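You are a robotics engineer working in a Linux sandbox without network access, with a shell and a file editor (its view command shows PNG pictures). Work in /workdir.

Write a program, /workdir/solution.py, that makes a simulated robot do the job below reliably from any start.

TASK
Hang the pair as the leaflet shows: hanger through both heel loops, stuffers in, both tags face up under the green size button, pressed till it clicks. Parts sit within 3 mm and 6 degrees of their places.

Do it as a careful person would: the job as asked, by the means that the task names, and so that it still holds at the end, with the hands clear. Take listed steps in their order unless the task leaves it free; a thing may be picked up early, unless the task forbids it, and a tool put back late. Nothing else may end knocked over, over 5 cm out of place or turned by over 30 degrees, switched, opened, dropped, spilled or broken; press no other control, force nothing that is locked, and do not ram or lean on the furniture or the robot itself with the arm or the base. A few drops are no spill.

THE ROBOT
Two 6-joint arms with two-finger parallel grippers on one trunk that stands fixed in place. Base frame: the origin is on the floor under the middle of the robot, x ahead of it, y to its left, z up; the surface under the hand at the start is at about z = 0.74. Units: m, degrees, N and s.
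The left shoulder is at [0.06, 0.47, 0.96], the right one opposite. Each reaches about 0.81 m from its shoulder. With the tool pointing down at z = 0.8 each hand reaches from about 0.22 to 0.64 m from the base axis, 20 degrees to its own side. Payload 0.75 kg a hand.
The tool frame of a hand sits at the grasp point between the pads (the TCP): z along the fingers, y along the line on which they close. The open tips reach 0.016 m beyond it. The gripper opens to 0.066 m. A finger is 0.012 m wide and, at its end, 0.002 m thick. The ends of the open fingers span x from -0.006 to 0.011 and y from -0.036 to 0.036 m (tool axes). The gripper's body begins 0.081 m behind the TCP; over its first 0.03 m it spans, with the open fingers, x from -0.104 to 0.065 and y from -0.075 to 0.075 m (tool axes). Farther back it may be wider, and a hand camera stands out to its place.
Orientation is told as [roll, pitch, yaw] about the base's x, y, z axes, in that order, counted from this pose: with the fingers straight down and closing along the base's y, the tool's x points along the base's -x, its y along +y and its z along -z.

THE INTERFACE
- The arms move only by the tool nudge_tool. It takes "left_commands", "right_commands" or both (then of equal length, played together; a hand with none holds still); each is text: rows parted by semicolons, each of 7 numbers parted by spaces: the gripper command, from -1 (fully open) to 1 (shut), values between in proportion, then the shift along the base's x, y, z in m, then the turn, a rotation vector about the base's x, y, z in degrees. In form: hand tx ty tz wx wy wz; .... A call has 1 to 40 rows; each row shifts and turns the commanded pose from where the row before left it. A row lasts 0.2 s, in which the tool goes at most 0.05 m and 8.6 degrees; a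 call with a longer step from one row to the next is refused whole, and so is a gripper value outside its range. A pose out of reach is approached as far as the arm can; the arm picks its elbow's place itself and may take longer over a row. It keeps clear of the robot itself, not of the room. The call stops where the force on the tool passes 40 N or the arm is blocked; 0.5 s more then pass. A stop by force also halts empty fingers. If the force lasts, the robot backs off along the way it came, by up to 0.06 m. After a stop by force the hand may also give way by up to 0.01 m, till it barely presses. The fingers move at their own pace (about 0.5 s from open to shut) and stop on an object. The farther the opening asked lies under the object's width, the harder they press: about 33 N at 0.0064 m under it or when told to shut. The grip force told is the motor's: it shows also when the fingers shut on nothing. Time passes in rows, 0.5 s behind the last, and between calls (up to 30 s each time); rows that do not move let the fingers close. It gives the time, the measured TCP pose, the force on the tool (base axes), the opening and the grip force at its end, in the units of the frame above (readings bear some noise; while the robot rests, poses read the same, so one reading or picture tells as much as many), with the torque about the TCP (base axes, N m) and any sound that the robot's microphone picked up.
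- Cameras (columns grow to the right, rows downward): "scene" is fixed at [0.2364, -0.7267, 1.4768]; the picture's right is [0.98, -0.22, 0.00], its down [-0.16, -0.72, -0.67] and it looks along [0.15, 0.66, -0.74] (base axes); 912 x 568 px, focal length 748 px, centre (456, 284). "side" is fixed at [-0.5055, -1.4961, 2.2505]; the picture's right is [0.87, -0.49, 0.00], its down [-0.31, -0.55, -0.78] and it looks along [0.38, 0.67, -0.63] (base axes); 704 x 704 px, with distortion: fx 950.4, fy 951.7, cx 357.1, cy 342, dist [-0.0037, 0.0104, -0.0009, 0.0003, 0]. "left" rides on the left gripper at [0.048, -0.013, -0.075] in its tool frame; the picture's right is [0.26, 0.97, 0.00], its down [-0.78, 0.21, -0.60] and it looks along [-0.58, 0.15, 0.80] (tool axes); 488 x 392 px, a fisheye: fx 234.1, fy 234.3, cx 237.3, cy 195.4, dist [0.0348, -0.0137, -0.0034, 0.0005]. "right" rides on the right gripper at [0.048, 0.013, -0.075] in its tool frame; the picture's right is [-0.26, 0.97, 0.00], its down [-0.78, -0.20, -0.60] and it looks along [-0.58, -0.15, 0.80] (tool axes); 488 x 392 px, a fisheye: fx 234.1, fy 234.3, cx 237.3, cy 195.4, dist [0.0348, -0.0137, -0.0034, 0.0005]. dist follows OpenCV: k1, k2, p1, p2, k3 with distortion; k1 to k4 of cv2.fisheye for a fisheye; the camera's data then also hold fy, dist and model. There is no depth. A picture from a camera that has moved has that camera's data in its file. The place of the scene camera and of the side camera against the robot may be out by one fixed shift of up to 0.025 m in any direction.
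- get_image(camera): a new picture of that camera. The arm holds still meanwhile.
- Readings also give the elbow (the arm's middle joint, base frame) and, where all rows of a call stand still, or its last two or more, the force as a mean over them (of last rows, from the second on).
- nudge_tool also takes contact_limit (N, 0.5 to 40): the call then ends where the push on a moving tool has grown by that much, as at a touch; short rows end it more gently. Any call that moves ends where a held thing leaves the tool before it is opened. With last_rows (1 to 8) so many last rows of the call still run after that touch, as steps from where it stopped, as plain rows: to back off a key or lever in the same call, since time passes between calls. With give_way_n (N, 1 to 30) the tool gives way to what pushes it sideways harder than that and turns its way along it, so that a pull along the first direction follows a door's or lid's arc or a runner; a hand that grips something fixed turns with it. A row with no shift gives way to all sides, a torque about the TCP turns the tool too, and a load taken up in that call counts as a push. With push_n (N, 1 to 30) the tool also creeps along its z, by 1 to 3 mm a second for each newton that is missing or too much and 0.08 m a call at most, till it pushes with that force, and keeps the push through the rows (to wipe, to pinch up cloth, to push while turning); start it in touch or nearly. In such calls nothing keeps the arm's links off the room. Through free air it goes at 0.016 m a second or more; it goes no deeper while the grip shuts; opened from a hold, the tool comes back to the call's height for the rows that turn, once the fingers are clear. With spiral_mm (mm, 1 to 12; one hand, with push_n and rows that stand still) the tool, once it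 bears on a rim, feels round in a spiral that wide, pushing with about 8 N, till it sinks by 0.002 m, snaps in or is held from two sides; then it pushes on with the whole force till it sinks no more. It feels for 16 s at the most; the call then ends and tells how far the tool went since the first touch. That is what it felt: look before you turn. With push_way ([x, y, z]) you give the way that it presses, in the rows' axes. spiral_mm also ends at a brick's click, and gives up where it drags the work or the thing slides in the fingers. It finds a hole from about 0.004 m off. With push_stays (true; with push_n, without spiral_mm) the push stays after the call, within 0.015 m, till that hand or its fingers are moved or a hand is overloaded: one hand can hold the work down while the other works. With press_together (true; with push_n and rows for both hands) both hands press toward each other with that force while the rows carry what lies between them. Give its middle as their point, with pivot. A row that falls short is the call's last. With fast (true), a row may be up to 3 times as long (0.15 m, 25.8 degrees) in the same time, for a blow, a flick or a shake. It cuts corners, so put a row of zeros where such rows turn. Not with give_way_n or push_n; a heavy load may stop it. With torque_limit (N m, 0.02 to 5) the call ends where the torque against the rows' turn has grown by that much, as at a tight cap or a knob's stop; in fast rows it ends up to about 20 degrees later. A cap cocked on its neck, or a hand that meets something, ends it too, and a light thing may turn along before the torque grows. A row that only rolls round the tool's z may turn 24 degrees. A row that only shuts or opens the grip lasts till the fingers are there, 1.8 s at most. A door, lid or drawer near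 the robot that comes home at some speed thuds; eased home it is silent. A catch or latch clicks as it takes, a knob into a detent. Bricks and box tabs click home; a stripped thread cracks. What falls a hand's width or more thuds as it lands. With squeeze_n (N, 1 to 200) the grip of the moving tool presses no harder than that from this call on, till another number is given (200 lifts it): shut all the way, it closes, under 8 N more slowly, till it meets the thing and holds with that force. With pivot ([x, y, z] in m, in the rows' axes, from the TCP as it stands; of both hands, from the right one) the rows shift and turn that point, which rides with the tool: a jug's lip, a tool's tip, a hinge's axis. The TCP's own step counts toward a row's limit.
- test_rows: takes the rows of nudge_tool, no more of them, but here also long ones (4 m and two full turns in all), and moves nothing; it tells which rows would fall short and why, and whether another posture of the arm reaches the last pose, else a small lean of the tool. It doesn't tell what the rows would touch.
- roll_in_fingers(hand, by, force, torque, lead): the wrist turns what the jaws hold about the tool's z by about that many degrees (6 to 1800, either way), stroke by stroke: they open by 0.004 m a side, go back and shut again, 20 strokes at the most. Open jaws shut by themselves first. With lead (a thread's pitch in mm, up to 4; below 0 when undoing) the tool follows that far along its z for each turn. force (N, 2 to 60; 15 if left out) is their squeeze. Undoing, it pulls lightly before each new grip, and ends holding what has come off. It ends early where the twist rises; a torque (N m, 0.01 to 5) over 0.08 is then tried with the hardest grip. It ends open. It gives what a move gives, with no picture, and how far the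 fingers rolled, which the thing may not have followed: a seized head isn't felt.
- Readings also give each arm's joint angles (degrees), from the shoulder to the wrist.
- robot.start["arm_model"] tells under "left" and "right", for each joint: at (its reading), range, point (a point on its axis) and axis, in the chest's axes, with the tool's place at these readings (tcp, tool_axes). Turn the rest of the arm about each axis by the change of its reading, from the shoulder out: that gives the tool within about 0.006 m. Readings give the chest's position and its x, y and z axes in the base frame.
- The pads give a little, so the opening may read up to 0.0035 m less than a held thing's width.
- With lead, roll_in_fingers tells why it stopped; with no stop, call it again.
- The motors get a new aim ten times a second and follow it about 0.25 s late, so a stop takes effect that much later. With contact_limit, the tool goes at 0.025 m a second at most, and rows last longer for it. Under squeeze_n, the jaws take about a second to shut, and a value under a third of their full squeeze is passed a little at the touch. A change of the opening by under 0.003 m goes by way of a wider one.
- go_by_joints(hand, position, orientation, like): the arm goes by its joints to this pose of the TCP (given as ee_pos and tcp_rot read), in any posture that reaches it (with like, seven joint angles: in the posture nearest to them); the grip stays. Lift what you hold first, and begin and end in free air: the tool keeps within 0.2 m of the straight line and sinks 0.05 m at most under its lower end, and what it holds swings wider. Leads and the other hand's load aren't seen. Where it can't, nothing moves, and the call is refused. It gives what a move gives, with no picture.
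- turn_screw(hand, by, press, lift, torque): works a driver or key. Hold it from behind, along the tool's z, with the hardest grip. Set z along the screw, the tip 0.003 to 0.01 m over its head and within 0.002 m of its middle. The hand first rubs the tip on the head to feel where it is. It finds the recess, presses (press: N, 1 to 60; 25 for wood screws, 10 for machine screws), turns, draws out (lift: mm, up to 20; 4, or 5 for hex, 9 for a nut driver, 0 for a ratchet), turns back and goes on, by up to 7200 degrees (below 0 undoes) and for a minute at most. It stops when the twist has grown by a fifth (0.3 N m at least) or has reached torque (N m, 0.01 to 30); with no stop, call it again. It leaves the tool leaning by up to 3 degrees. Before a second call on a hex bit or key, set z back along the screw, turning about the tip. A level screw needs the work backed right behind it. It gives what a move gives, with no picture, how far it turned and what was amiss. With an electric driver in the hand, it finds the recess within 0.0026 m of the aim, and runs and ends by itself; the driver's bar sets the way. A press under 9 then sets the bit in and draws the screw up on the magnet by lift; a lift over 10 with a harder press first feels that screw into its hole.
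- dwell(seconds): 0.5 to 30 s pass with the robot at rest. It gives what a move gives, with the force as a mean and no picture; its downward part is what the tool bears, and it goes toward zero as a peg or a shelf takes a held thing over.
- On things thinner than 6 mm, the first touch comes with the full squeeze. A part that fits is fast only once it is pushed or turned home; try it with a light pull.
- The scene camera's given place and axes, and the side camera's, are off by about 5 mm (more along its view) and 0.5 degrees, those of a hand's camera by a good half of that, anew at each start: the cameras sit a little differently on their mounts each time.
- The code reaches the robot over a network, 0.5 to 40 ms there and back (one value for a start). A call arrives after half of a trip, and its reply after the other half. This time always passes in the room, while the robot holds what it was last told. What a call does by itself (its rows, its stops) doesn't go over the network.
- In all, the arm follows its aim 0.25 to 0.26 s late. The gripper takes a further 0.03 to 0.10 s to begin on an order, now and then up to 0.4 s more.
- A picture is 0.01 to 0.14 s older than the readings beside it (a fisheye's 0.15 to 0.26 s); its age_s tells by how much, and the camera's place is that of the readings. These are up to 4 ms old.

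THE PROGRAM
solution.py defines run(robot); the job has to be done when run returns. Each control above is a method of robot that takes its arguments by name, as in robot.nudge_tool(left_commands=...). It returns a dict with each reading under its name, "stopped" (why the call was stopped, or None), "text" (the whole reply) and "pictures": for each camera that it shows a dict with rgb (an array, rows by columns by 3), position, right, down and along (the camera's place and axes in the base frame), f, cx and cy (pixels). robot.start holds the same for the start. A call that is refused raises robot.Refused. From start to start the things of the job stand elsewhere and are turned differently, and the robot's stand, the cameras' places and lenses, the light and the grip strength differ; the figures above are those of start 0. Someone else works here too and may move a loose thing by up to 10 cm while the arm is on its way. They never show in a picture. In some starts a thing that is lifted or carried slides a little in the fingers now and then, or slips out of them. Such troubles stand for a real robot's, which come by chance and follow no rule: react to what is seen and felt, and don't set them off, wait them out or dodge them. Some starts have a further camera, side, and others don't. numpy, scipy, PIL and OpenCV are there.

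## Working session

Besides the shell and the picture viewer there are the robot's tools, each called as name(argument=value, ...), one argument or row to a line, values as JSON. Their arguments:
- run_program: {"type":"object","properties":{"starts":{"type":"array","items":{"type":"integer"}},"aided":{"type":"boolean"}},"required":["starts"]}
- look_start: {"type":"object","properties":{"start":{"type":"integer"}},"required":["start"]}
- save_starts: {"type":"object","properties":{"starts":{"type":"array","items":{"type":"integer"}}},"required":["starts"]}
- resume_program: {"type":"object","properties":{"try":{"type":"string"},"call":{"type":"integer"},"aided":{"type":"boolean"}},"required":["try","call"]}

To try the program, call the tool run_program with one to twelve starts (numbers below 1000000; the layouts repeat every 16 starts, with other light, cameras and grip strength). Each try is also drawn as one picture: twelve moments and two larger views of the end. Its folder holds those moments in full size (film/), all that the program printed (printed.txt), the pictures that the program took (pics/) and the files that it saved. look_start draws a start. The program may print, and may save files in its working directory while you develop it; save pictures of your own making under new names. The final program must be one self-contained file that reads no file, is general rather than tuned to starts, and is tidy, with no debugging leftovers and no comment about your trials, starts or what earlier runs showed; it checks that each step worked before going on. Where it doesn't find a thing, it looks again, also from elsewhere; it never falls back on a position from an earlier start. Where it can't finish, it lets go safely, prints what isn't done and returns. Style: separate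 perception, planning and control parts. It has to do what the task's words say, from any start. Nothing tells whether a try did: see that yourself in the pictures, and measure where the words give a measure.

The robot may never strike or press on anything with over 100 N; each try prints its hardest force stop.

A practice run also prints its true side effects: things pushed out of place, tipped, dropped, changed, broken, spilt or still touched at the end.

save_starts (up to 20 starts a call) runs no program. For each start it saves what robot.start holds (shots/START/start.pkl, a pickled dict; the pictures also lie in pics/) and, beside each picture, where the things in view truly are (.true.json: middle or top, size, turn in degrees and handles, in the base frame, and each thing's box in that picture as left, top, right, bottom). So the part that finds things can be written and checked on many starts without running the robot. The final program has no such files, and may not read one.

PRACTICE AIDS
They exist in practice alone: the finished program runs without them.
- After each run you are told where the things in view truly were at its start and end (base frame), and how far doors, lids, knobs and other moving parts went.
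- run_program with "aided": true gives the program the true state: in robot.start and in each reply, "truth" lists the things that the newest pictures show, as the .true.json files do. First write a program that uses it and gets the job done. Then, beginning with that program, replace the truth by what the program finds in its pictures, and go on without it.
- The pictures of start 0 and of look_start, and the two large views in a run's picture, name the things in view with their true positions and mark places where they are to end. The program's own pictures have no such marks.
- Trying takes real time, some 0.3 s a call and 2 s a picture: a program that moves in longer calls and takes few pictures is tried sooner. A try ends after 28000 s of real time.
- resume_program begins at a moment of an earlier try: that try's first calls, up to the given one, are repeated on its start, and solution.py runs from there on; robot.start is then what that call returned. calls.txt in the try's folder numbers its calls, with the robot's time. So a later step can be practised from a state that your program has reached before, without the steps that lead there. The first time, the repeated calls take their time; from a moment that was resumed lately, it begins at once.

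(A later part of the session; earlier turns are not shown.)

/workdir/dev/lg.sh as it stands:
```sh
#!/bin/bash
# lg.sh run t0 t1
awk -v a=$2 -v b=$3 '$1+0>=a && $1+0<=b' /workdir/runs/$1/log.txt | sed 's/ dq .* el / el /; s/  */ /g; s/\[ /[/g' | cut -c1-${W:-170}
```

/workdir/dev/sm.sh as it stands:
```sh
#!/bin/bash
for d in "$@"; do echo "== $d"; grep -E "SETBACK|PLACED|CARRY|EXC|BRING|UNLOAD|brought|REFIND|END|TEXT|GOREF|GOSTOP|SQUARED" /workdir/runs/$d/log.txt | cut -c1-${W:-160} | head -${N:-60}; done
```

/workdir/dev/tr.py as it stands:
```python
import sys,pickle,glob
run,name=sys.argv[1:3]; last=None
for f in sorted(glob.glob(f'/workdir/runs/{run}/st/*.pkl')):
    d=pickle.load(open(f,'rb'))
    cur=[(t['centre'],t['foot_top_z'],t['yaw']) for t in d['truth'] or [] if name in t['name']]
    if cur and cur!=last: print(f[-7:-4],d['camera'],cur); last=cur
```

run_program(
  starts=[15,0,3,4],
  aided=true,
)

```text
start 15: the program ran to its end; ended at 808 s after 494 calls; force stops 0; side effects: none; picture: runs/021_start15/film.png
truly, at the start (base frame, m): studded hanger middle [0.425, 0.331, 0.771], turned -101.0 degrees; kraft tag middle [0.414, 0.231, 0.763], turned -101.0 degrees; barcode tag middle [0.401, 0.167, 0.763], turned -101.0 degrees; light blue trainer middle [0.47, -0.47, 0.782], turned -109.0 degrees; pulp stuffer middle [0.446, -0.225, 0.772], turned 59.0 degrees; light blue trainer middle [0.57, -0.256, 0.782], turned -169.0 degrees; pulp stuffer middle [0.42, -0.155, 0.772], turned -62.0 degrees; green size button middle [0.519, -0.037, 0.748], turned -175.0 degrees; tag rest middle [0.421, 0.265, 0.751], turned -101.0 degrees; shoe strap middle [0.571, -0.266, 0.802], turned to -0.0 degrees (shut 0.0, open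 110.0); yellow size button middle [0.57, 0.22, 0.748], turned -90.0 degrees
truly, at the end (base frame, m): studded hanger middle [0.456, -0.051, 0.819], turned -89.0 degrees; kraft tag middle [0.454, -0.031, 0.815], turned 180.0 degrees; barcode tag middle [0.454, -0.07, 0.816], turned 0.0 degrees; light blue trainer middle [0.582, -0.005, 0.782], turned -88.0 degrees; pulp stuffer middle [0.549, -0.006, 0.795], turned 92.0 degrees; light blue trainer middle [0.581, -0.093, 0.782], turned -89.0 degrees; pulp stuffer middle [0.547, -0.094, 0.795], turned -90.0 degrees; green size button middle [0.454, -0.051, 0.825], turned 168.0 degrees; tag rest middle [0.421, 0.265, 0.751], turned -101.0 degrees
truly, parts that move: shoe strap turns from 0 (shut) to 110 (open) degrees: -0 at the start, -0 to -0 on the way, -0 at the end; shoe strap turns from 0 (shut) to 110 (open) degrees: -0 at the start, -0 to -0 on the way, -0 at the end; shoe strap turns from 0 (shut) to 110 (open) degrees: -0 at the start, -0 to -0 on the way, -0 at the end; shoe strap turns from 0 (shut) to 110 (open) degrees: -0 at the start, -0 to -0 on the way, -0 at the end; shoe strap turns from 0 (shut) to 110 (open) degrees: -0 at the start, -0 to -0 on the way, -0 at the end; shoe strap turns from 0 (shut) to 110 (open) degrees: -0 at the start, -0 to -0 on the way, -0 at the end; shoe strap turns from 0 (shut) to 110 (open) degrees: -0 at the start, -0 to -0 on the way, -0 at the end; shoe strap turns from 0 (shut) to 110 (open) degrees: -0 at the start, -0 to -0 on the way, -0 at the end
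The pair is hung.

start 0: the program ran to its end; ended at 619 s after 382 calls; force stops 0; side effects: none; picture: runs/021_start0/film.png
truly, at the start (base frame, m): studded hanger middle [0.297, 0.316, 0.771], turned -97.0 degrees; kraft tag middle [0.294, 0.216, 0.763], turned -97.0 degrees; barcode tag middle [0.285, 0.152, 0.763], turned -97.0 degrees; light blue trainer middle [0.358, -0.362, 0.782], turned 13.0 degrees; pulp stuffer middle [0.355, -0.174, 0.772], turned 108.0 degrees; light blue trainer middle [0.47, 0.087, 0.782], turned 1.0 degrees; pulp stuffer middle [0.251, -0.248, 0.772], turned -116.0 degrees; green size button middle [0.201, 0.334, 0.748], turned -103.0 degrees; shoe strap middle [0.47, 0.096, 0.802], turned to -0.0 degrees (shut 0.0, open 110.0); yellow size button middle [0.42, 0.22, 0.748], turned -90.0 degrees; tag rest middle [0.298, 0.251, 0.751], turned -97.0 degrees; red size button middle [0.46, 0.28, 0.748], turned -90.0 degrees; shoe strap middle [0.356, -0.353, 0.802], turned to -0.0 degrees (shut 0.0, open 110.0); leaflet middle [0.714, -0.053, 0.873], turned -82.0 degrees
truly, at the end (base frame, m): studded hanger middle [0.306, -0.051, 0.819], turned -89.0 degrees; kraft tag middle [0.305, -0.031, 0.815], turned 179.0 degrees; barcode tag middle [0.305, -0.071, 0.816], turned 2.0 degrees; light blue trainer middle [0.432, -0.007, 0.782], turned -89.0 degrees; pulp stuffer middle [0.398, -0.007, 0.795], turned 90.0 degrees; light blue trainer middle [0.431, -0.093, 0.782], turned -89.0 degrees; pulp stuffer middle [0.397, -0.094, 0.795], turned -90.0 degrees; green size button middle [0.304, -0.051, 0.825], turned -4.0 degrees; tag rest middle [0.298, 0.251, 0.751], turned -97.0 degrees; yellow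 size button middle [0.42, 0.22, 0.748], turned -90.0 degrees; shoe strap middle [0.441, -0.093, 0.802], turned to -0.0 degrees (shut 0.0, open 110.0)
truly, parts that move: shoe strap turns from 0 (shut) to 110 (open) degrees: -0 at the start, -0 to -0 on the way, -0 at the end; shoe strap turns from 0 (shut) to 110 (open) degrees: -0 at the start, -0 to -0 on the way, -0 at the end; shoe strap turns from 0 (shut) to 110 (open) degrees: -0 at the start, -0 to -0 on the way, -0 at the end; shoe strap turns from 0 (shut) to 110 (open) degrees: -0 at the start, -0 to -0 on the way, -0 at the end; shoe strap turns from 0 (shut) to 110 (open) degrees: -0 at the start, -0 to -0 on the way, -0 at the end; shoe strap turns from 0 (shut) to 110 (open) degrees: -0 at the start, -0 to -0 on the way, -0 at the end; shoe strap turns from 0 (shut) to 110 (open) degrees: -0 at the start, -0 to -0 on the way, -0 at the end; shoe strap turns from 0 (shut) to 110 (open) degrees: -0 at the start, -0 to -0 on the way, -0 at the end
The pair is hung.

start 3: the program ran to its end; ended at 491 s after 320 calls; force stops 0; side effects: none; picture: runs/021_start3/film.png
truly, at the start (base frame, m): studded hanger middle [0.274, 0.126, 0.771], turned -76.0 degrees; kraft tag middle [0.307, 0.031, 0.763], turned -76.0 degrees; barcode tag middle [0.323, -0.032, 0.763], turned -76.0 degrees; light blue trainer middle [0.317, -0.45, 0.782], turned 141.0 degrees; pulp stuffer middle [0.258, -0.247, 0.772], turned -166.0 degrees; light blue trainer middle [0.444, -0.236, 0.782], turned -170.0 degrees; pulp stuffer middle [0.627, -0.23, 0.772], turned -171.0 degrees; green size button middle [0.513, 0.097, 0.748], turned -137.0 degrees; tag rest middle [0.299, 0.065, 0.751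], turned -76.0 degrees; yellow size button middle [0.47, 0.12, 0.748], turned -90.0 degrees; shoe strap middle [0.446, -0.245, 0.802], turned to -0.0 degrees (shut 0.0, open 110.0); red size button middle [0.51, 0.18, 0.748], turned -90.0 degrees; shoe strap middle [0.311, -0.457, 0.802], turned to -0.0 degrees (shut 0.0, open 110.0)
truly, at the end (base frame, m): studded hanger middle [0.355, -0.151, 0.819], turned -90.0 degrees; kraft tag middle [0.354, -0.131, 0.815], turned 178.0 degrees; barcode tag middle [0.354, -0.171, 0.816], turned 0.0 degrees; light blue trainer middle [0.482, -0.108, 0.782], turned -89.0 degrees; pulp stuffer middle [0.448, -0.107, 0.795], turned -91.0 degrees; light blue trainer middle [0.481, -0.194, 0.782], turned -89.0 degrees; pulp stuffer middle [0.447, -0.196, 0.795], turned 90.0 degrees; green size button middle [0.354, -0.151, 0.825], turned 156.0 degrees; tag rest middle [0.299, 0.065, 0.751], turned -76.0 degrees
truly, parts that move: shoe strap turns from 0 (shut) to 110 (open) degrees: -0 at the start, -0 to -0 on the way, -0 at the end; shoe strap turns from 0 (shut) to 110 (open) degrees: -0 at the start, -0 to -0 on the way, -0 at the end; shoe strap turns from 0 (shut) to 110 (open) degrees: -0 at the start, -0 to -0 on the way, -0 at the end; shoe strap turns from 0 (shut) to 110 (open) degrees: -0 at the start, -0 to -0 on the way, -0 at the end; shoe strap turns from 0 (shut) to 110 (open) degrees: -0 at the start, -0 to -0 on the way, -0 at the end; shoe strap turns from 0 (shut) to 110 (open) degrees: -0 at the start, -0 to -0 on the way, -0 at the end; shoe strap turns from 0 (shut) to 110 (open) degrees: -0 at the start, -0 to -0 on the way, -0 at the end; shoe strap turns from 0 (shut) to 110 (open) degrees: -0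 at the start, -0 to -0 on the way, -0 at the end
The pair is hung.

start 4: the program ran to its end; ended at 536 s after 334 calls; force stops 0; side effects: none; picture: runs/021_start4/film.png
truly, at the start (base frame, m): studded hanger middle [0.282, 0.225, 0.771], turned -76.0 degrees; kraft tag middle [0.314, 0.13, 0.763], turned -76.0 degrees; barcode tag middle [0.33, 0.067, 0.763], turned -76.0 degrees; light blue trainer middle [0.34, -0.564, 0.782], turned 165.0 degrees; pulp stuffer middle [0.262, -0.032, 0.772], turned -166.0 degrees; light blue trainer middle [0.498, -0.072, 0.782], turned -119.0 degrees; pulp stuffer middle [0.42, -0.301, 0.772], turned 109.0 degrees; green size button middle [0.253, -0.252, 0.748], turned 40.0 degrees; tag rest middle [0.306, 0.164, 0.751], turned -76.0 degrees; yellow size button middle [0.47, 0.12, 0.748], turned -90.0 degrees; shoe strap middle [0.506, -0.077, 0.802], turned to -0.0 degrees (shut 0.0, open 110.0); red size button middle [0.51, 0.18, 0.748], turned -90.0 degrees
truly, at the end (base frame, m): studded hanger middle [0.356, -0.149, 0.819], turned -90.0 degrees; kraft tag middle [0.355, -0.129, 0.815], turned 179.0 degrees; barcode tag middle [0.355, -0.169, 0.816], turned 0.0 degrees; light blue trainer middle [0.481, -0.108, 0.782], turned -90.0 degrees; pulp stuffer middle [0.445, -0.194, 0.795], turned -91.0 degrees; light blue trainer middle [0.479, -0.193, 0.782], turned -89.0 degrees; pulp stuffer middle [0.446, -0.107, 0.795], turned 90.0 degrees; green size button middle [0.354, -0.149, 0.825], turned 39.0 degrees; tag rest middle [0.306, 0.164, 0.751], turned -76.0 degrees
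truly, parts that move: shoe strap turns from 0 (shut) to 110 (open) degrees: -0 at the start, -0 to -0 on the way, -0 at the end; shoe strap turns from 0 (shut) to 110 (open) degrees: -0 at the start, -0 to -0 on the way, -0 at the end; shoe strap turns from 0 (shut) to 110 (open) degrees: -0 at the start, -0 to -0 on the way, -0 at the end; shoe strap turns from 0 (shut) to 110 (open) degrees: -0 at the start, -0 to -0 on the way, -0 at the end; shoe strap turns from 0 (shut) to 110 (open) degrees: -0 at the start, -0 to -0 on the way, -0 at the end; shoe strap turns from 0 (shut) to 110 (open) degrees: -0 at the start, -0 to -0 on the way, -0 at the end; shoe strap turns from 0 (shut) to 110 (open) degrees: -0 at the start, -0 to -0 on the way, -0 at the end; shoe strap turns from 0 (shut) to 110 (open) degrees: -0 at the start, -0 to -0 on the way, -0 at the end
The pair is hung.
```

```bash
cd /workdir && ls runs | tail -5 && W=130 dev/sm.sh 021_start15 021_start0 021_start3 021_start4 | grep -v -E "brought|TEXT None" ; cd dev && python fin.py 021_start15 021_start0 021_start3 021_start4
```

```text
020_start8
021_start0
021_start15
021_start3
021_start4
== 021_start15
  24.4 CARRY green button left aside tip [0. 0. 9.] lean 55c roll 0 cost 20.6 from [507. -38. 740.] 1 to [335. -75. 740.] 0 call 9
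  78.5   REFIND False
  87.0   REFIND False
  95.2 PLACED green button 2.3 mm 0.0 0.2 deg [ 2.01 -1.07 -0.43]
  95.2 CARRY hanger left final tip [-28.   0.   9.] lean 35b roll 0 cost 3.6 from [445. 322. 762.] -13 to [475. -54. 810.] -0 call
 156.2 PLACED hanger 0.6 mm 0.7 0.1 deg [ 0.56 -0.22 -0.21]
 156.2 CARRY left shoe right aside tip [64.  0. 48.] lean 5b roll 0 cost 14.3 from [ 385. -448.  740.] -19 to [ 410. -355.  740.] 
 199.9 PLACED left shoe 1.0 mm 0.4 0.2 deg [-0.42  0.17 -0.14]
 199.9 CARRY left shoe right final tip [38.  0. 51.] lean 27b roll -10 cost 13.3 from [ 410. -355.  740.] -67 to [494. -10. 740.] 
 236.7   REFIND False
 251.5   REFIND False
 262.7   REFIND False
 275.2   REFIND False
 288.4   REFIND False
 303.2   REFIND False
 316.2   REFIND False
 330.0   REFIND False
 343.1   REFIND False
 354.4 PLACED left shoe 2.1 mm 1.2 0.2 deg [ 0.51  0.4  -0.12]
 354.4 CARRY right shoe right final tip [64.  0. 48.] lean 21b roll -5 cost 4.2 from [ 548. -181.  740.] -79 to [494. -96. 740.] -
 413.9 PLACED right shoe 1.2 mm 0.6 0.5 deg [-0.48  0.27 -0.86]
 413.9 CARRY stuffer right final tip [ 0.  0. 52.] lean 40c roll 0 cost 6.5 from [ 439. -228.  740.] 150 to [542. -10. 763.] -179 
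 467.9 PLACED stuffer 1.9 mm 0.7 1.5 deg [-0.8   0.6   0.09]
 467.9 CARRY stuffer right final tip [ 0.  0. 52.] lean 20b roll 0 cost 2.6 from [ 414. -158.  740.] 25 to [540. -96. 764.] 1 call
 532.8 PLACED stuffer 1.9 mm 0.1 0.6 deg [ 0.04 -1.79  0.26]
 532.8 CARRY stuffer right final tip [ 0.  0. 52.] lean 36b roll -8 cost 9.7 from [544. -10. 763.] -178 to [542. -10. 764.] -179 c
 570.9 PLACED stuffer 1.6 mm 0.7 2.5 deg [-0.82  0.82  0.25]
 570.9 CARRY kraft tag left final tip [-41.   0.  -4.] lean 25b roll -4 cost 5.8 from [429. 224. 762.] -12 to [448. -54. 814.] -90
 626.4 PLACED kraft tag 0.5 mm 0.1 0.3 deg [ 0.49 -0.08  0.26]
 626.4 CARRY barcode tag left aside tip [-36.   0.  -3.] lean 0b roll 0 cost 8.7 from [416. 160. 762.] -12 to [410. 179. 762.] 48 
 657.3 PLACED barcode tag 0.6 mm 0.4 0.2 deg [ 0.04 -0.41  0.06]
 657.3 CARRY barcode tag right final tip [-41.   0.  -3.] lean 40b roll 0 cost 7.7 from [410. 179. 762.] 49 to [449. -54. 815.] 90
 718.8 PLACED barcode tag 0.8 mm 1.0 0.2 deg [-0.25  0.14  0.79]
 718.8 CARRY green button right final tip [0. 0. 7.] lean 15b roll 0 cost 1.0 from [337. -73. 740.] -2 to [448. -54. 816.] -15 cal
 767.2   SQUARED 0.5
 770.6 PLACED green button 0.3 mm 0.0 0.4 deg [0.14 0.09 0.19]
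 770.6 CARRY right shoe right final tip [64.  0. 48.] lean 25b roll -5 cost 3.9 from [492. -97. 741.] 1 to [494. -97. 740.] -0 cal
 800.4 PLACED right shoe 0.9 mm 0.1 0.2 deg [-0.73  0.27  0.12]
 808.1 END cpu 230 pics 158 calls 494
== 021_start0
  20.0 CARRY hanger left final tip [-28.   0.   8.] lean 20c roll 0 cost 2.3 from [324. 307. 762.] -7 to [334. -56. 810.] 0 call 9
  61.2 PLACED hanger 0.7 mm 0.3 0.2 deg [ 0.1  -0.5  -0.14]
  61.2 CARRY right shoe right aside tip [48.  0. 48.] lean 35b roll 5 cost 6.4 from [475.   5. 740.] 91 to [ 410. -215.  740.] -23
 138.7 PLACED right shoe 1.0 mm 0.6 0.1 deg [ 0.08 -1.73 -0.42]
 138.7 CARRY left shoe right final tip [64.  0. 48.] lean 21b roll -5 cost 2.8 from [ 380. -443.  740.] 103 to [353.  -8. 740.] -0
 198.8 PLACED left shoe 0.2 mm 0.6 0.6 deg [ 0.42 -0.52 -0.69]
 198.8 CARRY stuffer right aside tip [ 0.  0. 52.] lean 0b roll 0 cost 0.7 from [ 358. -176.  740.] 17 to [ 310. -180.  740.] -23 
 234.6 PLACED stuffer 0.5 mm 0.4 0.0 deg [-0.34 -0.32  0.12]
 234.6 CARRY right shoe right final tip [64.  0. 48.] lean 5b roll 0 cost 0.4 from [ 410. -217.  740.] -22 to [354. -94. 740.] -0 
 294.8 PLACED right shoe 1.0 mm 0.4 0.3 deg [-0.47  0.4  -0.26]
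 294.8 CARRY stuffer right final tip [ 0.  0. 52.] lean 15b roll 0 cost 1.7 from [ 309. -180.  740.] -23 to [400.  -9. 763.] 1 cal
 346.8 PLACED stuffer 0.9 mm 0.0 2.4 deg [-0.12 -0.61  0.34]
 346.8 CARRY stuffer right final tip [ 0.  0. 52.] lean 5c roll 0 cost 0.5 from [ 254. -250.  740.] 154 to [399. -94. 763.] -179 c
 383.7 PLACED stuffer 1.5 mm 0.3 1.7 deg [-0.16  0.49  0.26]
 383.7 CARRY kraft tag left final tip [-36.   0.  -3.] lean 10c roll 0 cost 3.0 from [317. 212. 762.] -8 to [307. -52. 813.] -90 c
 429.1 PLACED kraft tag 0.3 mm 0.3 0.2 deg [0.09 0.02 0.31]
 429.1 CARRY barcode tag left final tip [-41.   0.  -3.] lean 25b roll 0 cost 4.9 from [310. 147. 762.] -8 to [309. -52. 814.] 90 
 470.9 PLACED barcode tag 0.7 mm 0.2 0.2 deg [-0.18 -0.05  0.74]
 470.9 CARRY green button left final tip [0. 0. 7.] lean 25b roll 0 cost 2.5 from [208. 331. 740.] -0 to [309. -52. 816.] 120 call
 487.3 SETBACK green button : the green button has moved
 497.5 CARRY green button left final tip [0. 0. 7.] lean 25b roll 0 cost 2.5 from [209. 332. 740.] -0 to [310. -52. 816.] 120 call
 512.5 SETBACK green button : the green button has moved
 523.4 CARRY green button left final tip [0. 0. 8.] lean 55c roll 0 cost 10.3 from [203. 324. 749.] 87 to [310. -53. 816.] -1 call
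 561.8 SETBACK green button : the hand's camera does not make out the green button
 566.0 CARRY green button left final tip [0. 0. 8.] lean 30c roll 0 cost 2.3 from [210. 332. 740.] 0 to [310. -53. 816.] 104 call 
 609.6   SQUARED 0.8
 612.5 PLACED green button 0.5 mm 0.0 0.3 deg [-0.19 -0.43  0.2 ]
 618.6 END cpu 193 pics 154 calls 382
== 021_start3
  26.0 CARRY hanger right final tip [-28.   0.   9.] lean 25b roll 0 cost 3.7 from [301. 134. 762.] 14 to [ 382. -149.  810.] -0 c
  76.8 PLACED hanger 0.7 mm 0.3 0.4 deg [ 0.02 -0.43 -0.44]
  76.8 CARRY right shoe right aside tip [64.  0. 48.] lean 20c roll 0 cost 3.3 from [ 430. -155.  740.] -80 to [ 335. -285.  740.]
 145.2 PLACED right shoe 0.5 mm 0.1 0.7 deg [-0.42  0.54 -0.11]
 145.2 CARRY left shoe right final tip [64.  0. 48.] lean 15b roll 0 cost 0.9 from [ 368. -386.  740.] -129 to [ 400. -107.  740.]
 206.0 PLACED left shoe 1.2 mm 0.2 0.5 deg [-0.28 -1.38 -0.81]
 206.0 CARRY right shoe right final tip [64.  0. 48.] lean 0b roll 0 cost 0.3 from [ 334. -285.  740.] -22 to [ 400. -193.  740.] 
 253.9 PLACED right shoe 1.0 mm 0.7 0.4 deg [-0.72 -0.92 -0.3 ]
 253.9 CARRY stuffer right final tip [ 0.  0. 52.] lean 5b roll 0 cost 0.7 from [ 257. -247.  740.] 103 to [ 446. -109.  763.] -18
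 291.5 PLACED stuffer 2.1 mm 0.1 2.6 deg [-0.62 -0.19  0.29]
 291.5 CARRY stuffer right aside tip [ 0.  0. 52.] lean 20b roll 0 cost 3.0 from [ 625. -231.  740.] 98 to [ 535. -285.  740.] 45 
 320.0 PLACED stuffer 0.8 mm 0.7 1.8 deg [-0.33  0.22 -0.  ]
 320.0 CARRY stuffer right final tip [ 0.  0. 52.] lean 5c roll 0 cost 0.5 from [ 536. -286.  740.] 44 to [ 445. -194.  763.] 1 ca
 358.9 PLACED stuffer 1.2 mm 1.0 1.2 deg [ 0.15 -0.42  0.47]
 358.9 CARRY kraft tag right final tip [-36.   0.  -3.] lean 10c roll 0 cost 2.9 from [326.  36. 762.] 14 to [ 353. -150.  813.] -
 398.6 PLACED kraft tag 0.5 mm 0.7 0.0 deg [ 0.24 -0.09  0.33]
 398.6 CARRY barcode tag right final tip [-41.   0.  -3.] lean 5c roll 0 cost 2.5 from [341. -27. 762.] 14 to [ 353. -151.  814.] 
 436.6 PLACED barcode tag 0.8 mm 0.4 0.3 deg [-0.25  0.47  0.67]
 436.6 CARRY green button left final tip [0. 0. 8.] lean 35c roll 0 cost 5.4 from [513.  97. 740.] -0 to [ 353. -150.  815.] -60 c
 480.9   SQUARED 0.7
 483.9 PLACED green button 0.4 mm 0.0 0.3 deg [0.37 0.1  0.22]
 491.1 END cpu 129 pics 122 calls 320
== 021_start4
  22.3 CARRY hanger left aside tip [-28.   0.   7.] lean 5c roll 0 cost 5.1 from [305. 239. 762.] 13 to [310.  -5. 740.] -45 call 
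  71.7 PLACED hanger 1.1 mm 0.2 0.2 deg [-0.24 -0.96 -0.06]
  71.7 CARRY hanger right final tip [-28.   0.   7.] lean 5c roll 0 cost 2.2 from [309.  -6. 740.] -45 to [ 375. -146.  810.] -0 c
 114.7 PLACED hanger 0.3 mm 0.3 0.3 deg [ 0.19 -0.14  0.16]
 114.7 CARRY right shoe right aside tip [64.  0. 48.] lean 16b roll -5 cost 3.5 from [422. -29. 740.] -29 to [ 335. -250.  740.] -
 177.6 PLACED right shoe 1.8 mm 0.5 0.8 deg [-0.61 -1.83 -0.94]
 177.6 CARRY left shoe right final tip [64.  0. 48.] lean 15b roll 0 cost 0.9 from [ 360. -482.  740.] -105 to [ 398. -104.  740.]
 235.3 PLACED left shoe 1.8 mm 0.2 0.5 deg [-1.35 -0.77 -0.67]
 235.3 CARRY right shoe right final tip [64.  0. 48.] lean 0b roll 0 cost 0.5 from [ 334. -249.  741.] -112 to [ 398. -190.  740.]
 292.1 PLACED right shoe 0.9 mm 0.5 0.2 deg [-0.67 -0.11 -0.03]
 292.1 CARRY stuffer right final tip [ 0.  0. 52.] lean 10c roll 0 cost 0.7 from [ 419. -297.  740.] 15 to [ 445. -105.  763.] 0 c
 334.3 PLACED stuffer 2.3 mm 0.1 2.4 deg [0.78 0.59 0.12]
 334.3 CARRY stuffer right final tip [ 0.  0. 52.] lean 0b roll 0 cost 0.5 from [260. -29. 740.] 104 to [ 445. -190.  764.] -179 c
 374.6 PLACED stuffer 1.2 mm 0.4 1.7 deg [0.68 0.66 0.02]
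 374.6 CARRY stuffer right final tip [ 0.  0. 52.] lean 10b roll 0 cost 1.2 from [ 446. -104.  763.] 1 to [ 445. -105.  763.] 1 ca
 393.3 PLACED stuffer 1.0 mm 0.4 2.3 deg [-0.51 -0.11  0.3 ]
 393.3 CARRY kraft tag left final tip [-36.   0.  -4.] lean 25c roll 4 cost 9.0 from [331. 138. 762.] 14 to [ 353. -147.  814.] -9
 455.3 PLACED kraft tag 0.3 mm 0.6 0.1 deg [-0.27 -0.05  0.17]
 455.3 CARRY barcode tag right final tip [-41.   0.  -3.] lean 20c roll 0 cost 4.1 from [346.  75. 762.] 14 to [ 353. -147.  815.]
 492.5 PLACED barcode tag 0.6 mm 0.0 0.1 deg [ 0.2  -0.33  0.47]
 492.5 CARRY green button right final tip [0. 0. 7.] lean 10c roll 0 cost 0.6 from [ 251. -249.  740.] 1 to [ 353. -146.  816.] 0 
 526.4   SQUARED -0.7
 529.5 PLACED green button 0.2 mm 0.0 0.2 deg [ 0.01 -0.07  0.14]
 535.1 END cpu 151 pics 127 calls 334
021_start15 hanger [ 0. -1.] 1
    shoe [0. 2.] 2 stuffer jig [1.8 1. ] in shoe [1.8 0.2] yaw 2 tilt 3
    shoe [-1.  0.] 1 stuffer jig [-0.2 -1. ] in shoe [ 0.8 -0.4] yaw 0 tilt 3
    kraft [ 0.4 -0.9] 0 t0 barco [ 0.4 -0.1] 0 t0 green [ 0.4 -1. ] 0 t0
021_start0 hanger [ 0. -1.] 1
    shoe [0. 0.] 1 stuffer jig [0.8 0. ] in shoe [0.8 0.6] yaw 0 tilt 3
    shoe [-1.  0.] 1 stuffer jig [-0.2 -1. ] in shoe [ 0.8 -0.4] yaw 0 tilt 3
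    kraft [ 1.4 -0.9] -1 t0 barco [ 1.4 -1.1] 2 t0 green [ 0.4 -1. ] 0 t0
021_start3 hanger [-1. -1.] 0
    shoe [ 0. -1.] 1 stuffer jig [0.8 0. ] in shoe [0.8 1.6] yaw -1 tilt 3
    shoe [-1. -1.] 1 stuffer jig [-0.2 -3. ] in shoe [ 0.8 -1.4] yaw 0 tilt 3
    kraft [ 0.4 -0.9] -2 t0 barco [ 0.4 -1.1] 0 t0 green [ 0.4 -1. ] 0 t0
021_start4 hanger [0. 1.] 0
    shoe [-1. -1.] 0 stuffer jig [-1.2  0. ] in shoe [-0.2  1. ] yaw 0 tilt 3
    shoe [-3.  0.] 1 stuffer jig [-2.2 -1. ] in shoe [ 0.8 -0.4] yaw -1 tilt 3
    kraft [1.4 1.1] -1 t0 barco [1.4 0.9] 0 t0 green [0.4 1. ] 0 t0
```

```bash
cd /workdir && W=150 dev/lg.sh 021_start0 470 570 | grep -v " mv " ; cd dev; python tr.py 021_start0 "green size button"; python tr.py 021_start4 "light blue trainer" | tail -22
```

```text
 470.9 pic 109 call 291 left 0.2s han:0.68/200/2 jig:0.54/226/1 rig:0.48/128/2 lef:0.42/18/0 res:0.41/84/0 kra:0.65/196/1 stu:0.47/34/0 *bar:0.54/254/
 470.9 PLACED barcode tag 0.7 mm 0.2 0.2 deg [-0.18 -0.05 0.74]
 470.9 pic 110 call 292 scene 0.4s res:0.56/48/0 rig:0.49/260/0 lef:0.52/202/0 jig:0.72/260/0 han:0.67/113/1 stu:0.11/24/0! bar:0.70/99/1 stu:0.55/25/
 470.9 CARRY green button left final tip [0. 0. 7.] lean 25b roll 0 cost 2.5 from [208. 331. 740.] -0 to [309. -52. 816.] 120 call 292
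 480.8 pic 111 call 295 left 0.1s res:0.77/125/1 *gre:0.22/57/0
 483.2 pic 112 call 297 left 0.1s res:0.78/118/1 *gre:0.18/73/1
 484.4 pic 113 call 299 left 0.1s res:0.78/116/0 *gre:0.21/73/0
 484.4 steered [-0.84 0.23 0.2 ] [-0.11 -0.22 -0.06]
 487.3 pic 114 call 302 left 0.1s res:0.78/115/0 *gre:0.12/86/0!
 487.3 pic 115 call 303 scene 0.2s res:0.59/202/1 rig:0.49/260/0 lef:0.47/260/0 jig:0.70/260/1 han:0.66/157/1 stu:0.12/24/0! bar:0.68/96/0 stu:0.55/25
 487.3 pic 116 call 304 side 0.2s res:0.48/30/0 rig:0.30/128/0 lef:0.42/55/1 jig:0.62/19/0 stu:-0.18/10/0! stu:-0.20/8/0! red:-0.19/9/0!
 487.3 discover green button ['scene', 'side', 'left'] False [209. 333. 740.] -1 tilt 0
 487.3 steered [-0.43 0.2 -0.73] [-0.1 -0.22 -0.1 ]
 487.3 SETBACK green button : the green button has moved
 490.5 pic 117 call 306 scene 0.2s res:0.61/203/1 rig:0.50/260/0 lef:0.48/260/0 jig:0.72/260/1 han:0.66/156/1 stu:0.12/24/0! bar:0.68/98/0 stu:0.56/25
 497.5 pic 118 call 309 scene 0.2s res:0.56/203/0 rig:0.50/260/0 lef:0.48/260/0 jig:0.72/260/1 han:0.65/156/1 stu:0.12/24/0! bar:0.69/98/0 stu:0.56/25
 497.5 pic 119 call 310 side 0.2s res:0.53/48/0 rig:0.31/129/0 lef:0.41/55/0 jig:0.62/19/0 stu:-0.18/10/0! stu:-0.20/8/0! red:-0.19/9/0!
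 497.5 discover green button ['scene', 'side'] True [209. 332. 740.] -0 tilt 0
 497.5 CARRY green button left final tip [0. 0. 7.] lean 25b roll 0 cost 2.5 from [209. 332. 740.] -0 to [310. -52. 816.] 120 call 310
 505.9 pic 120 call 313 left 0.1s res:0.78/132/1 *gre:0.24/60/0
 508.4 pic 121 call 315 left 0.1s res:0.78/117/1 *gre:0.17/73/0
 509.6 pic 122 call 317 left 0.1s res:0.77/116/1 *gre:0.24/77/2
 509.6 steered [0.42 -0.72 0.01] [-0. -0.05 -0.88]
 512.5 pic 123 call 320 left 0.1s res:0.76/113/1 *gre:0.15/86/0!
 512.5 pic 124 call 321 scene 0.2s res:0.59/203/0 rig:0.50/260/0 lef:0.49/260/0 jig:0.70/260/1 han:0.66/155/1 stu:0.12/24/0! bar:0.69/99/0 stu:0.56/25
 512.5 pic 125 call 322 side 0.2s res:0.44/29/0 rig:0.32/129/0 lef:0.41/56/0 jig:0.61/19/0 stu:-0.18/10/0! stu:-0.19/9/0! red:-0.19/9/0!
 512.5 discover green button ['scene', 'side', 'left'] False [210. 333. 740.] 2 tilt 0
 512.5 steered [0.21 -0.21 -0.62] [-0.21 -0.35 0.27]
 512.5 SETBACK green button : the green button has moved
 516.2 pic 126 call 324 scene 0.2s res:0.61/204/0 rig:0.50/260/0 lef:0.49/260/0 jig:0.70/260/1 han:0.66/155/1 stu:0.12/24/0! bar:0.69/99/0 stu:0.55/25
 523.4 pic 127 call 327 scene 0.2s res:0.55/204/0 rig:0.50/260/0 lef:0.48/260/0 jig:0.72/260/1 han:0.66/155/1 stu:0.11/24/0! bar:0.69/100/0 stu:0.56/2
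 523.4 pic 128 call 328 side 0.2s res:0.54/46/0 rig:0.31/125/0 lef:0.42/55/0 jig:0.60/17/0 stu:-0.18/10/0! stu:-0.20/8/0! red:-0.19/9/0!
 523.4 discover green button ['scene', 'side'] True [203. 324. 749.] 87 tilt 90
 523.4 CARRY green button left final tip [0. 0. 8.] lean 55c roll 0 cost 10.3 from [203. 324. 749.] 87 to [310. -53. 816.] -1 call 328
 559.5 pic 129 call 331 left 0.1s res:0.53/95/1 *gre:0.06/40/6!
 559.5 pic 130 call 332 scene 0.3s res:0.62/204/0 rig:0.49/260/0 lef:0.49/260/0 jig:0.70/260/1 han:0.67/155/1 stu:0.12/24/0! bar:0.70/100/0 stu:0.52/2
 561.8 pic 131 call 334 left 0.1s res:0.46/85/1 *gre:0.07/48/13!
 561.8 pic 132 call 335 scene 0.2s res:0.62/204/0 rig:0.50/260/0 lef:0.48/260/0 jig:0.70/260/1 han:0.66/155/0 stu:0.12/24/0! bar:0.70/100/0 stu:0.54/2
 561.8 pic 133 call 336 left 0.0s res:0.48/83/0
 561.8 pic 134 call 337 scene 0.2s res:0.62/204/0 rig:0.50/260/0 lef:0.49/260/0 jig:0.70/260/1 han:0.66/156/0 stu:0.12/24/0! bar:0.70/100/0 stu:0.55/2
 561.8 pic 135 call 338 side 0.2s res:0.51/37/0 rig:0.33/133/0 lef:0.41/59/0 jig:0.62/17/0 stu:-0.18/10/0! stu:-0.20/8/0! red:-0.19/9/0!
 561.8 discover green button ['left', 'scene', 'side'] True [210. 333. 740.] 0 tilt 0
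 561.8 SETBACK green button : the hand's camera does not make out the green button
 566.0 pic 136 call 340 scene 0.2s res:0.62/204/0 rig:0.50/260/0 lef:0.48/260/0 jig:0.71/260/1 han:0.66/156/0 stu:0.12/24/0! bar:0.70/100/0 stu:0.52/2
 566.0 CARRY green button left final tip [0. 0. 8.] lean 30c roll 0 cost 2.3 from [210. 332. 740.] 0 to [310. -53. 816.] 104 call 340
001 scene [([0.201, 0.334, 0.748], [0.74, 0.756], -103.0)]
140 left [([0.201, 0.333, 0.748], [0.74, 0.756], -103.0)]
141 left [([0.201, 0.333, 0.772], [0.764, 0.78], -103.0)]
142 left [([0.306, -0.051, 0.862], [0.854, 0.87], 4.0)]
143 left [([0.305, -0.051, 0.84], [0.832, 0.848], 3.0)]
144 left [([0.304, -0.051, 0.825], [0.817, 0.833], 3.0)]
145 left [([0.304, -0.051, 0.825], [0.817, 0.833], 2.0)]
147 left [([0.304, -0.052, 0.825], [0.817, 0.833], 0.0)]
148 left [([0.304, -0.051, 0.825], [0.817, 0.833], -1.0)]
149 left [([0.304, -0.051, 0.825], [0.817, 0.834], -2.0)]
150 left [([0.304, -0.051, 0.825], [0.817, 0.834], -3.0)]
151 left [([0.304, -0.051, 0.825], [0.817, 0.834], -4.0)]
152 left [([0.304, -0.051, 0.825], [0.817, 0.833], -4.0)]
034 right [([0.34, -0.564, 0.782], [0.74, 0.823], 165.0), ([0.304, -0.327, 0.782], [0.74, 0.823], 158.0)]
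039 right [([0.339, -0.563, 0.782], [0.74, 0.824], 165.0), ([0.304, -0.327, 0.782], [0.74, 0.823], 158.0)]
040 right [([0.339, -0.563, 0.807], [0.765, 0.849], 165.0), ([0.304, -0.327, 0.782], [0.74, 0.823], 158.0)]
041 right [([0.484, -0.075, 0.87], [0.824, 0.915], -90.0), ([0.304, -0.327, 0.782], [0.74, 0.823], 158.0)]
042 right [([0.483, -0.077, 0.817], [0.771, 0.862], -89.0), ([0.304, -0.327, 0.782], [0.74, 0.823], 158.0)]
043 right [([0.482, -0.079, 0.788], [0.742, 0.834], -90.0), ([0.304, -0.327, 0.782], [0.74, 0.823], 158.0)]
044 right [([0.481, -0.078, 0.786], [0.74, 0.832], -90.0), ([0.304, -0.327, 0.782], [0.74, 0.823], 158.0)]
045 right [([0.482, -0.093, 0.786], [0.74, 0.832], -89.0), ([0.304, -0.327, 0.782], [0.74, 0.823], 158.0)]
046 right [([0.482, -0.106, 0.787], [0.74, 0.833], -89.0), ([0.304, -0.327, 0.782], [0.74, 0.823], 158.0)]
047 right [([0.481, -0.107, 0.783], [0.74, 0.826], -89.0), ([0.304, -0.327, 0.782], [0.74, 0.823], 158.0)]
048 right [([0.481, -0.108, 0.782], [0.74, 0.823], -90.0), ([0.304, -0.327, 0.782], [0.74, 0.823], 158.0)]
053 right [([0.481, -0.108, 0.782], [0.74, 0.823], -90.0), ([0.305, -0.327, 0.782], [0.74, 0.824], 158.0)]
054 right [([0.481, -0.108, 0.782], [0.74, 0.823], -90.0), ([0.306, -0.327, 0.806], [0.764, 0.848], 158.0)]
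055 right [([0.481, -0.108, 0.782], [0.74, 0.823], -90.0), ([0.479, -0.224, 0.866], [0.821, 0.912], -90.0)]
056 right [([0.481, -0.108, 0.782], [0.74, 0.823], -90.0), ([0.48, -0.223, 0.816], [0.769, 0.862], -90.0)]
057 right [([0.481, -0.108, 0.782], [0.74, 0.823], -90.0), ([0.481, -0.223, 0.788], [0.742, 0.834], -90.0)]
058 right [([0.481, -0.108, 0.782], [0.74, 0.823], -90.0), ([0.482, -0.207, 0.787], [0.741, 0.833], -90.0)]
059 right [([0.481, -0.108, 0.782], [0.74, 0.823], -90.0), ([0.481, -0.193, 0.787], [0.74, 0.833], -90.0)]
060 right [([0.481, -0.108, 0.782], [0.74, 0.823], -90.0), ([0.481, -0.192, 0.783], [0.74, 0.826], -89.0)]
061 right [([0.481, -0.108, 0.782], [0.74, 0.823], -90.0), ([0.481, -0.193, 0.782], [0.74, 0.823], -89.0)]
082 right [([0.481, -0.108, 0.782], [0.74, 0.823], -90.0), ([0.48, -0.193, 0.782], [0.74, 0.823], -89.0)]
083 right [([0.481, -0.108, 0.782], [0.74, 0.823], -90.0), ([0.479, -0.193, 0.782], [0.74, 0.823], -89.0)]
```

```bash
cd /workdir && W=130 dev/lg.sh 021_start4 335 378 | grep -v "in hand"; cd dev; python cmp.py 021_start0 v 114r 114 113r 113
```

```text
 342.6 mv r n24 203.1mm err [-0.6 -2.3 -1. ] [-0.2 0. 0.2] el 81 F [1.1, 1.5, -0.4]
 342.6 pic 74 call 189 right 0.1s jig:0.62/166/1 res:0.39/140/1 lef:0.52/71/1 bar:0.69/24/0 kra:0.60/96/1 *stu:0.57/99/0
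 345.1 mv r n6 31.9mm err [-0.1 -0.1 -1.3] [-0.2 0.1 0.2] el 82 F [-0.7, -4.0, -3.6]
 345.1 pic 75 call 191 right 0.1s jig:0.64/112/1 res:0.50/120/0 lef:0.59/14/1 bar:0.66/21/0 kra:0.61/94/1 *stu:0.62/126/1
 345.1 steered [-0.19 0.14 -1.48] [-0.18 0.11 -0.06]
 347.1 mv r n4 18.5mm err [0. 0.8 0. ] [0.1 -0.1 -0. ] el 83 F [4.6, 10.4, -1.2]
 347.1 pic 76 call 193 right 0.1s jig:0.63/103/1 res:0.53/119/0 bar:0.63/18/1 kra:0.59/91/1 *stu:0.56/149/2
 347.1 steered [0.06 0.41 -0.31] [0.15 -0.01 -0.77]
 348.8 shut 12 gap 29.3 11.3
 348.8 pic 77 call 195 right 0.1s *stu:0.60/116/1 jig:0.63/104/2 res:0.57/96/2 kra:0.61/46/0
 350.6 mv r n3 25.0mm err [1.1 1.4 0.4] [0.2 -0.1 0.1] el 82 F [5.9, 11.9, -0.3]
 350.6 pic 78 call 197 right 0.1s *stu:0.72/114/0 jig:0.65/109/1 res:0.41/117/0 lef:0.57/16/1 kra:0.63/52/0
 357.4 mv r n23 256.1mm err [-0.5 0.7 -0.2] [-0. -0.1 -0.1] el 81 F [-0.3, -1.4, -2.1]
 357.4 pic 79 call 200 right 0.2s *stu:0.61/114/0 rig:0.58/171/3 lef:0.40/260/0 han:0.76/113/3 jig:0.63/101/1 res:0.28/90/1 stu:0.
 359.5 mv r n4 19.3mm err [-0.3 0.1 -0.8] [-0. 0.1 0.1] el 84 F [1.4, 0.5, -3.3]
 359.5 pic 80 call 202 right 0.2s *stu:0.54/114/0 rig:0.56/162/1 lef:0.46/260/1 han:0.74/119/2 jig:0.48/125/0 res:0.33/87/3 stu:0.
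 359.5 steered [-0.5 0.49 -0.76] [-0.03 0.14 0.11]
 362.4 mv r n8 46.2mm err [-0.7 0.1 1.5] [0. -0. 0.1] el 87 F [-9.1, -6.6, -2.5]
 363.5 mv r n1 1.7mm err [-0.3 0.3 -0.2] [0. 0. -0.2] el 87 F [5.1, 4.3, -0.5]
 363.5 pic 81 call 205 right 0.2s *stu:0.57/114/0 rig:0.42/175/1 lef:0.40/207/1 han:0.69/179/1 jig:0.40/189/1 res:0.25/48/1! stu:0
 363.5 steered [-0.78 -0.01 0.12] [-0. -0.24 -0.07]
 364.9 mv r n1 7.5mm err [-0.5 -0.1 -0.7] [-0.1 0.2 0. ] el 87 F [-4.2, -1.2, -2.1]
 366.0 mv r n1 0.5mm err [0.3 -0.3 0.2] [0.1 -0. 0.1] el 87 F [-7.5, -5.4, -2.5]
 366.0 pic 82 call 208 right 0.2s *stu:0.44/98/0 rig:0.33/179/7 lef:0.39/187/2 han:0.65/177/2 jig:0.40/184/2 res:0.25/35/0! stu:0.
 366.0 brought stuffer 1.7 mm 0.2 0.2 deg [-1.25 -0.35 1.18] el 87
 367.4 mv r n1 1.0mm err [0.8 0.3 -0.3] [0.1 -0.2 0.2] el 87 F [9.9, 8.1, 0.2]
 368.5 mv r n1 0.9mm err [0.3 0.1 -0.3] [0.1 -0.1 -0.1] el 87 F [6.0, 5.5, -1.8]
 369.6 mv r n1 1.2mm err [-0.1 0.5 -1. ] [-0. -0.1 -0.2] el 87 F [7.4, 5.3, -0.2]
 370.7 mv r n1 1.1mm err [-0.3 -0.2 -0.6] [-0.1 0.1 -0. ] el 87 F [5.4, 2.2, -0.9]
 370.7 pic 83 call 213 right 0.2s *stu:0.49/102/0 rig:0.32/172/2 lef:0.39/180/4 han:0.64/174/1 jig:0.40/183/1 res:0.28/39/1 stu:0.
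 370.7 brought stuffer 1.5 mm 0.0 0.2 deg [0.77 0.62 1.19] el 87
 374.6 mv r n4 31.5mm err [-0.1 -0.6 0.4] [0.1 -0.1 0.1] el 85 F [2.0, 2.7, -0.5]
 374.6 pic 84 call 216 right 0.2s rig:0.42/248/2 lef:0.46/245/1 han:0.71/191/1 jig:0.45/219/1 res:0.23/39/1! stu:0.61/53/0 *stu:0.
 374.6 PLACED stuffer 1.2 mm 0.4 1.7 deg [0.68 0.66 0.02]
 374.6 pic 85 call 217 scene 0.2s res:0.51/116/0 rig:0.50/260/0 lef:0.47/137/0 jig:0.67/245/1 han:0.65/131/1 stu:0.09/17/0! stu:-0
 374.6 CARRY stuffer right final tip [0. 0. 52.] lean 10b roll 0 cost 1.2 from [446. -104. 763.] 1 to [445. -105. 763.] 1 call 217
 377.8 mv r n7 90.7mm err [0.6 0.1 1.9] [0. 0.1 -0.1] el 70 F [-8.0, -9.4, -4.0]
 377.8 pic 86 call 219 right 0.2s lef:0.49/260/6 rig:0.39/204/2 han:0.66/133/2 jig:0.51/175/1 stu:0.51/62/0 *stu:0.58/92/0
```

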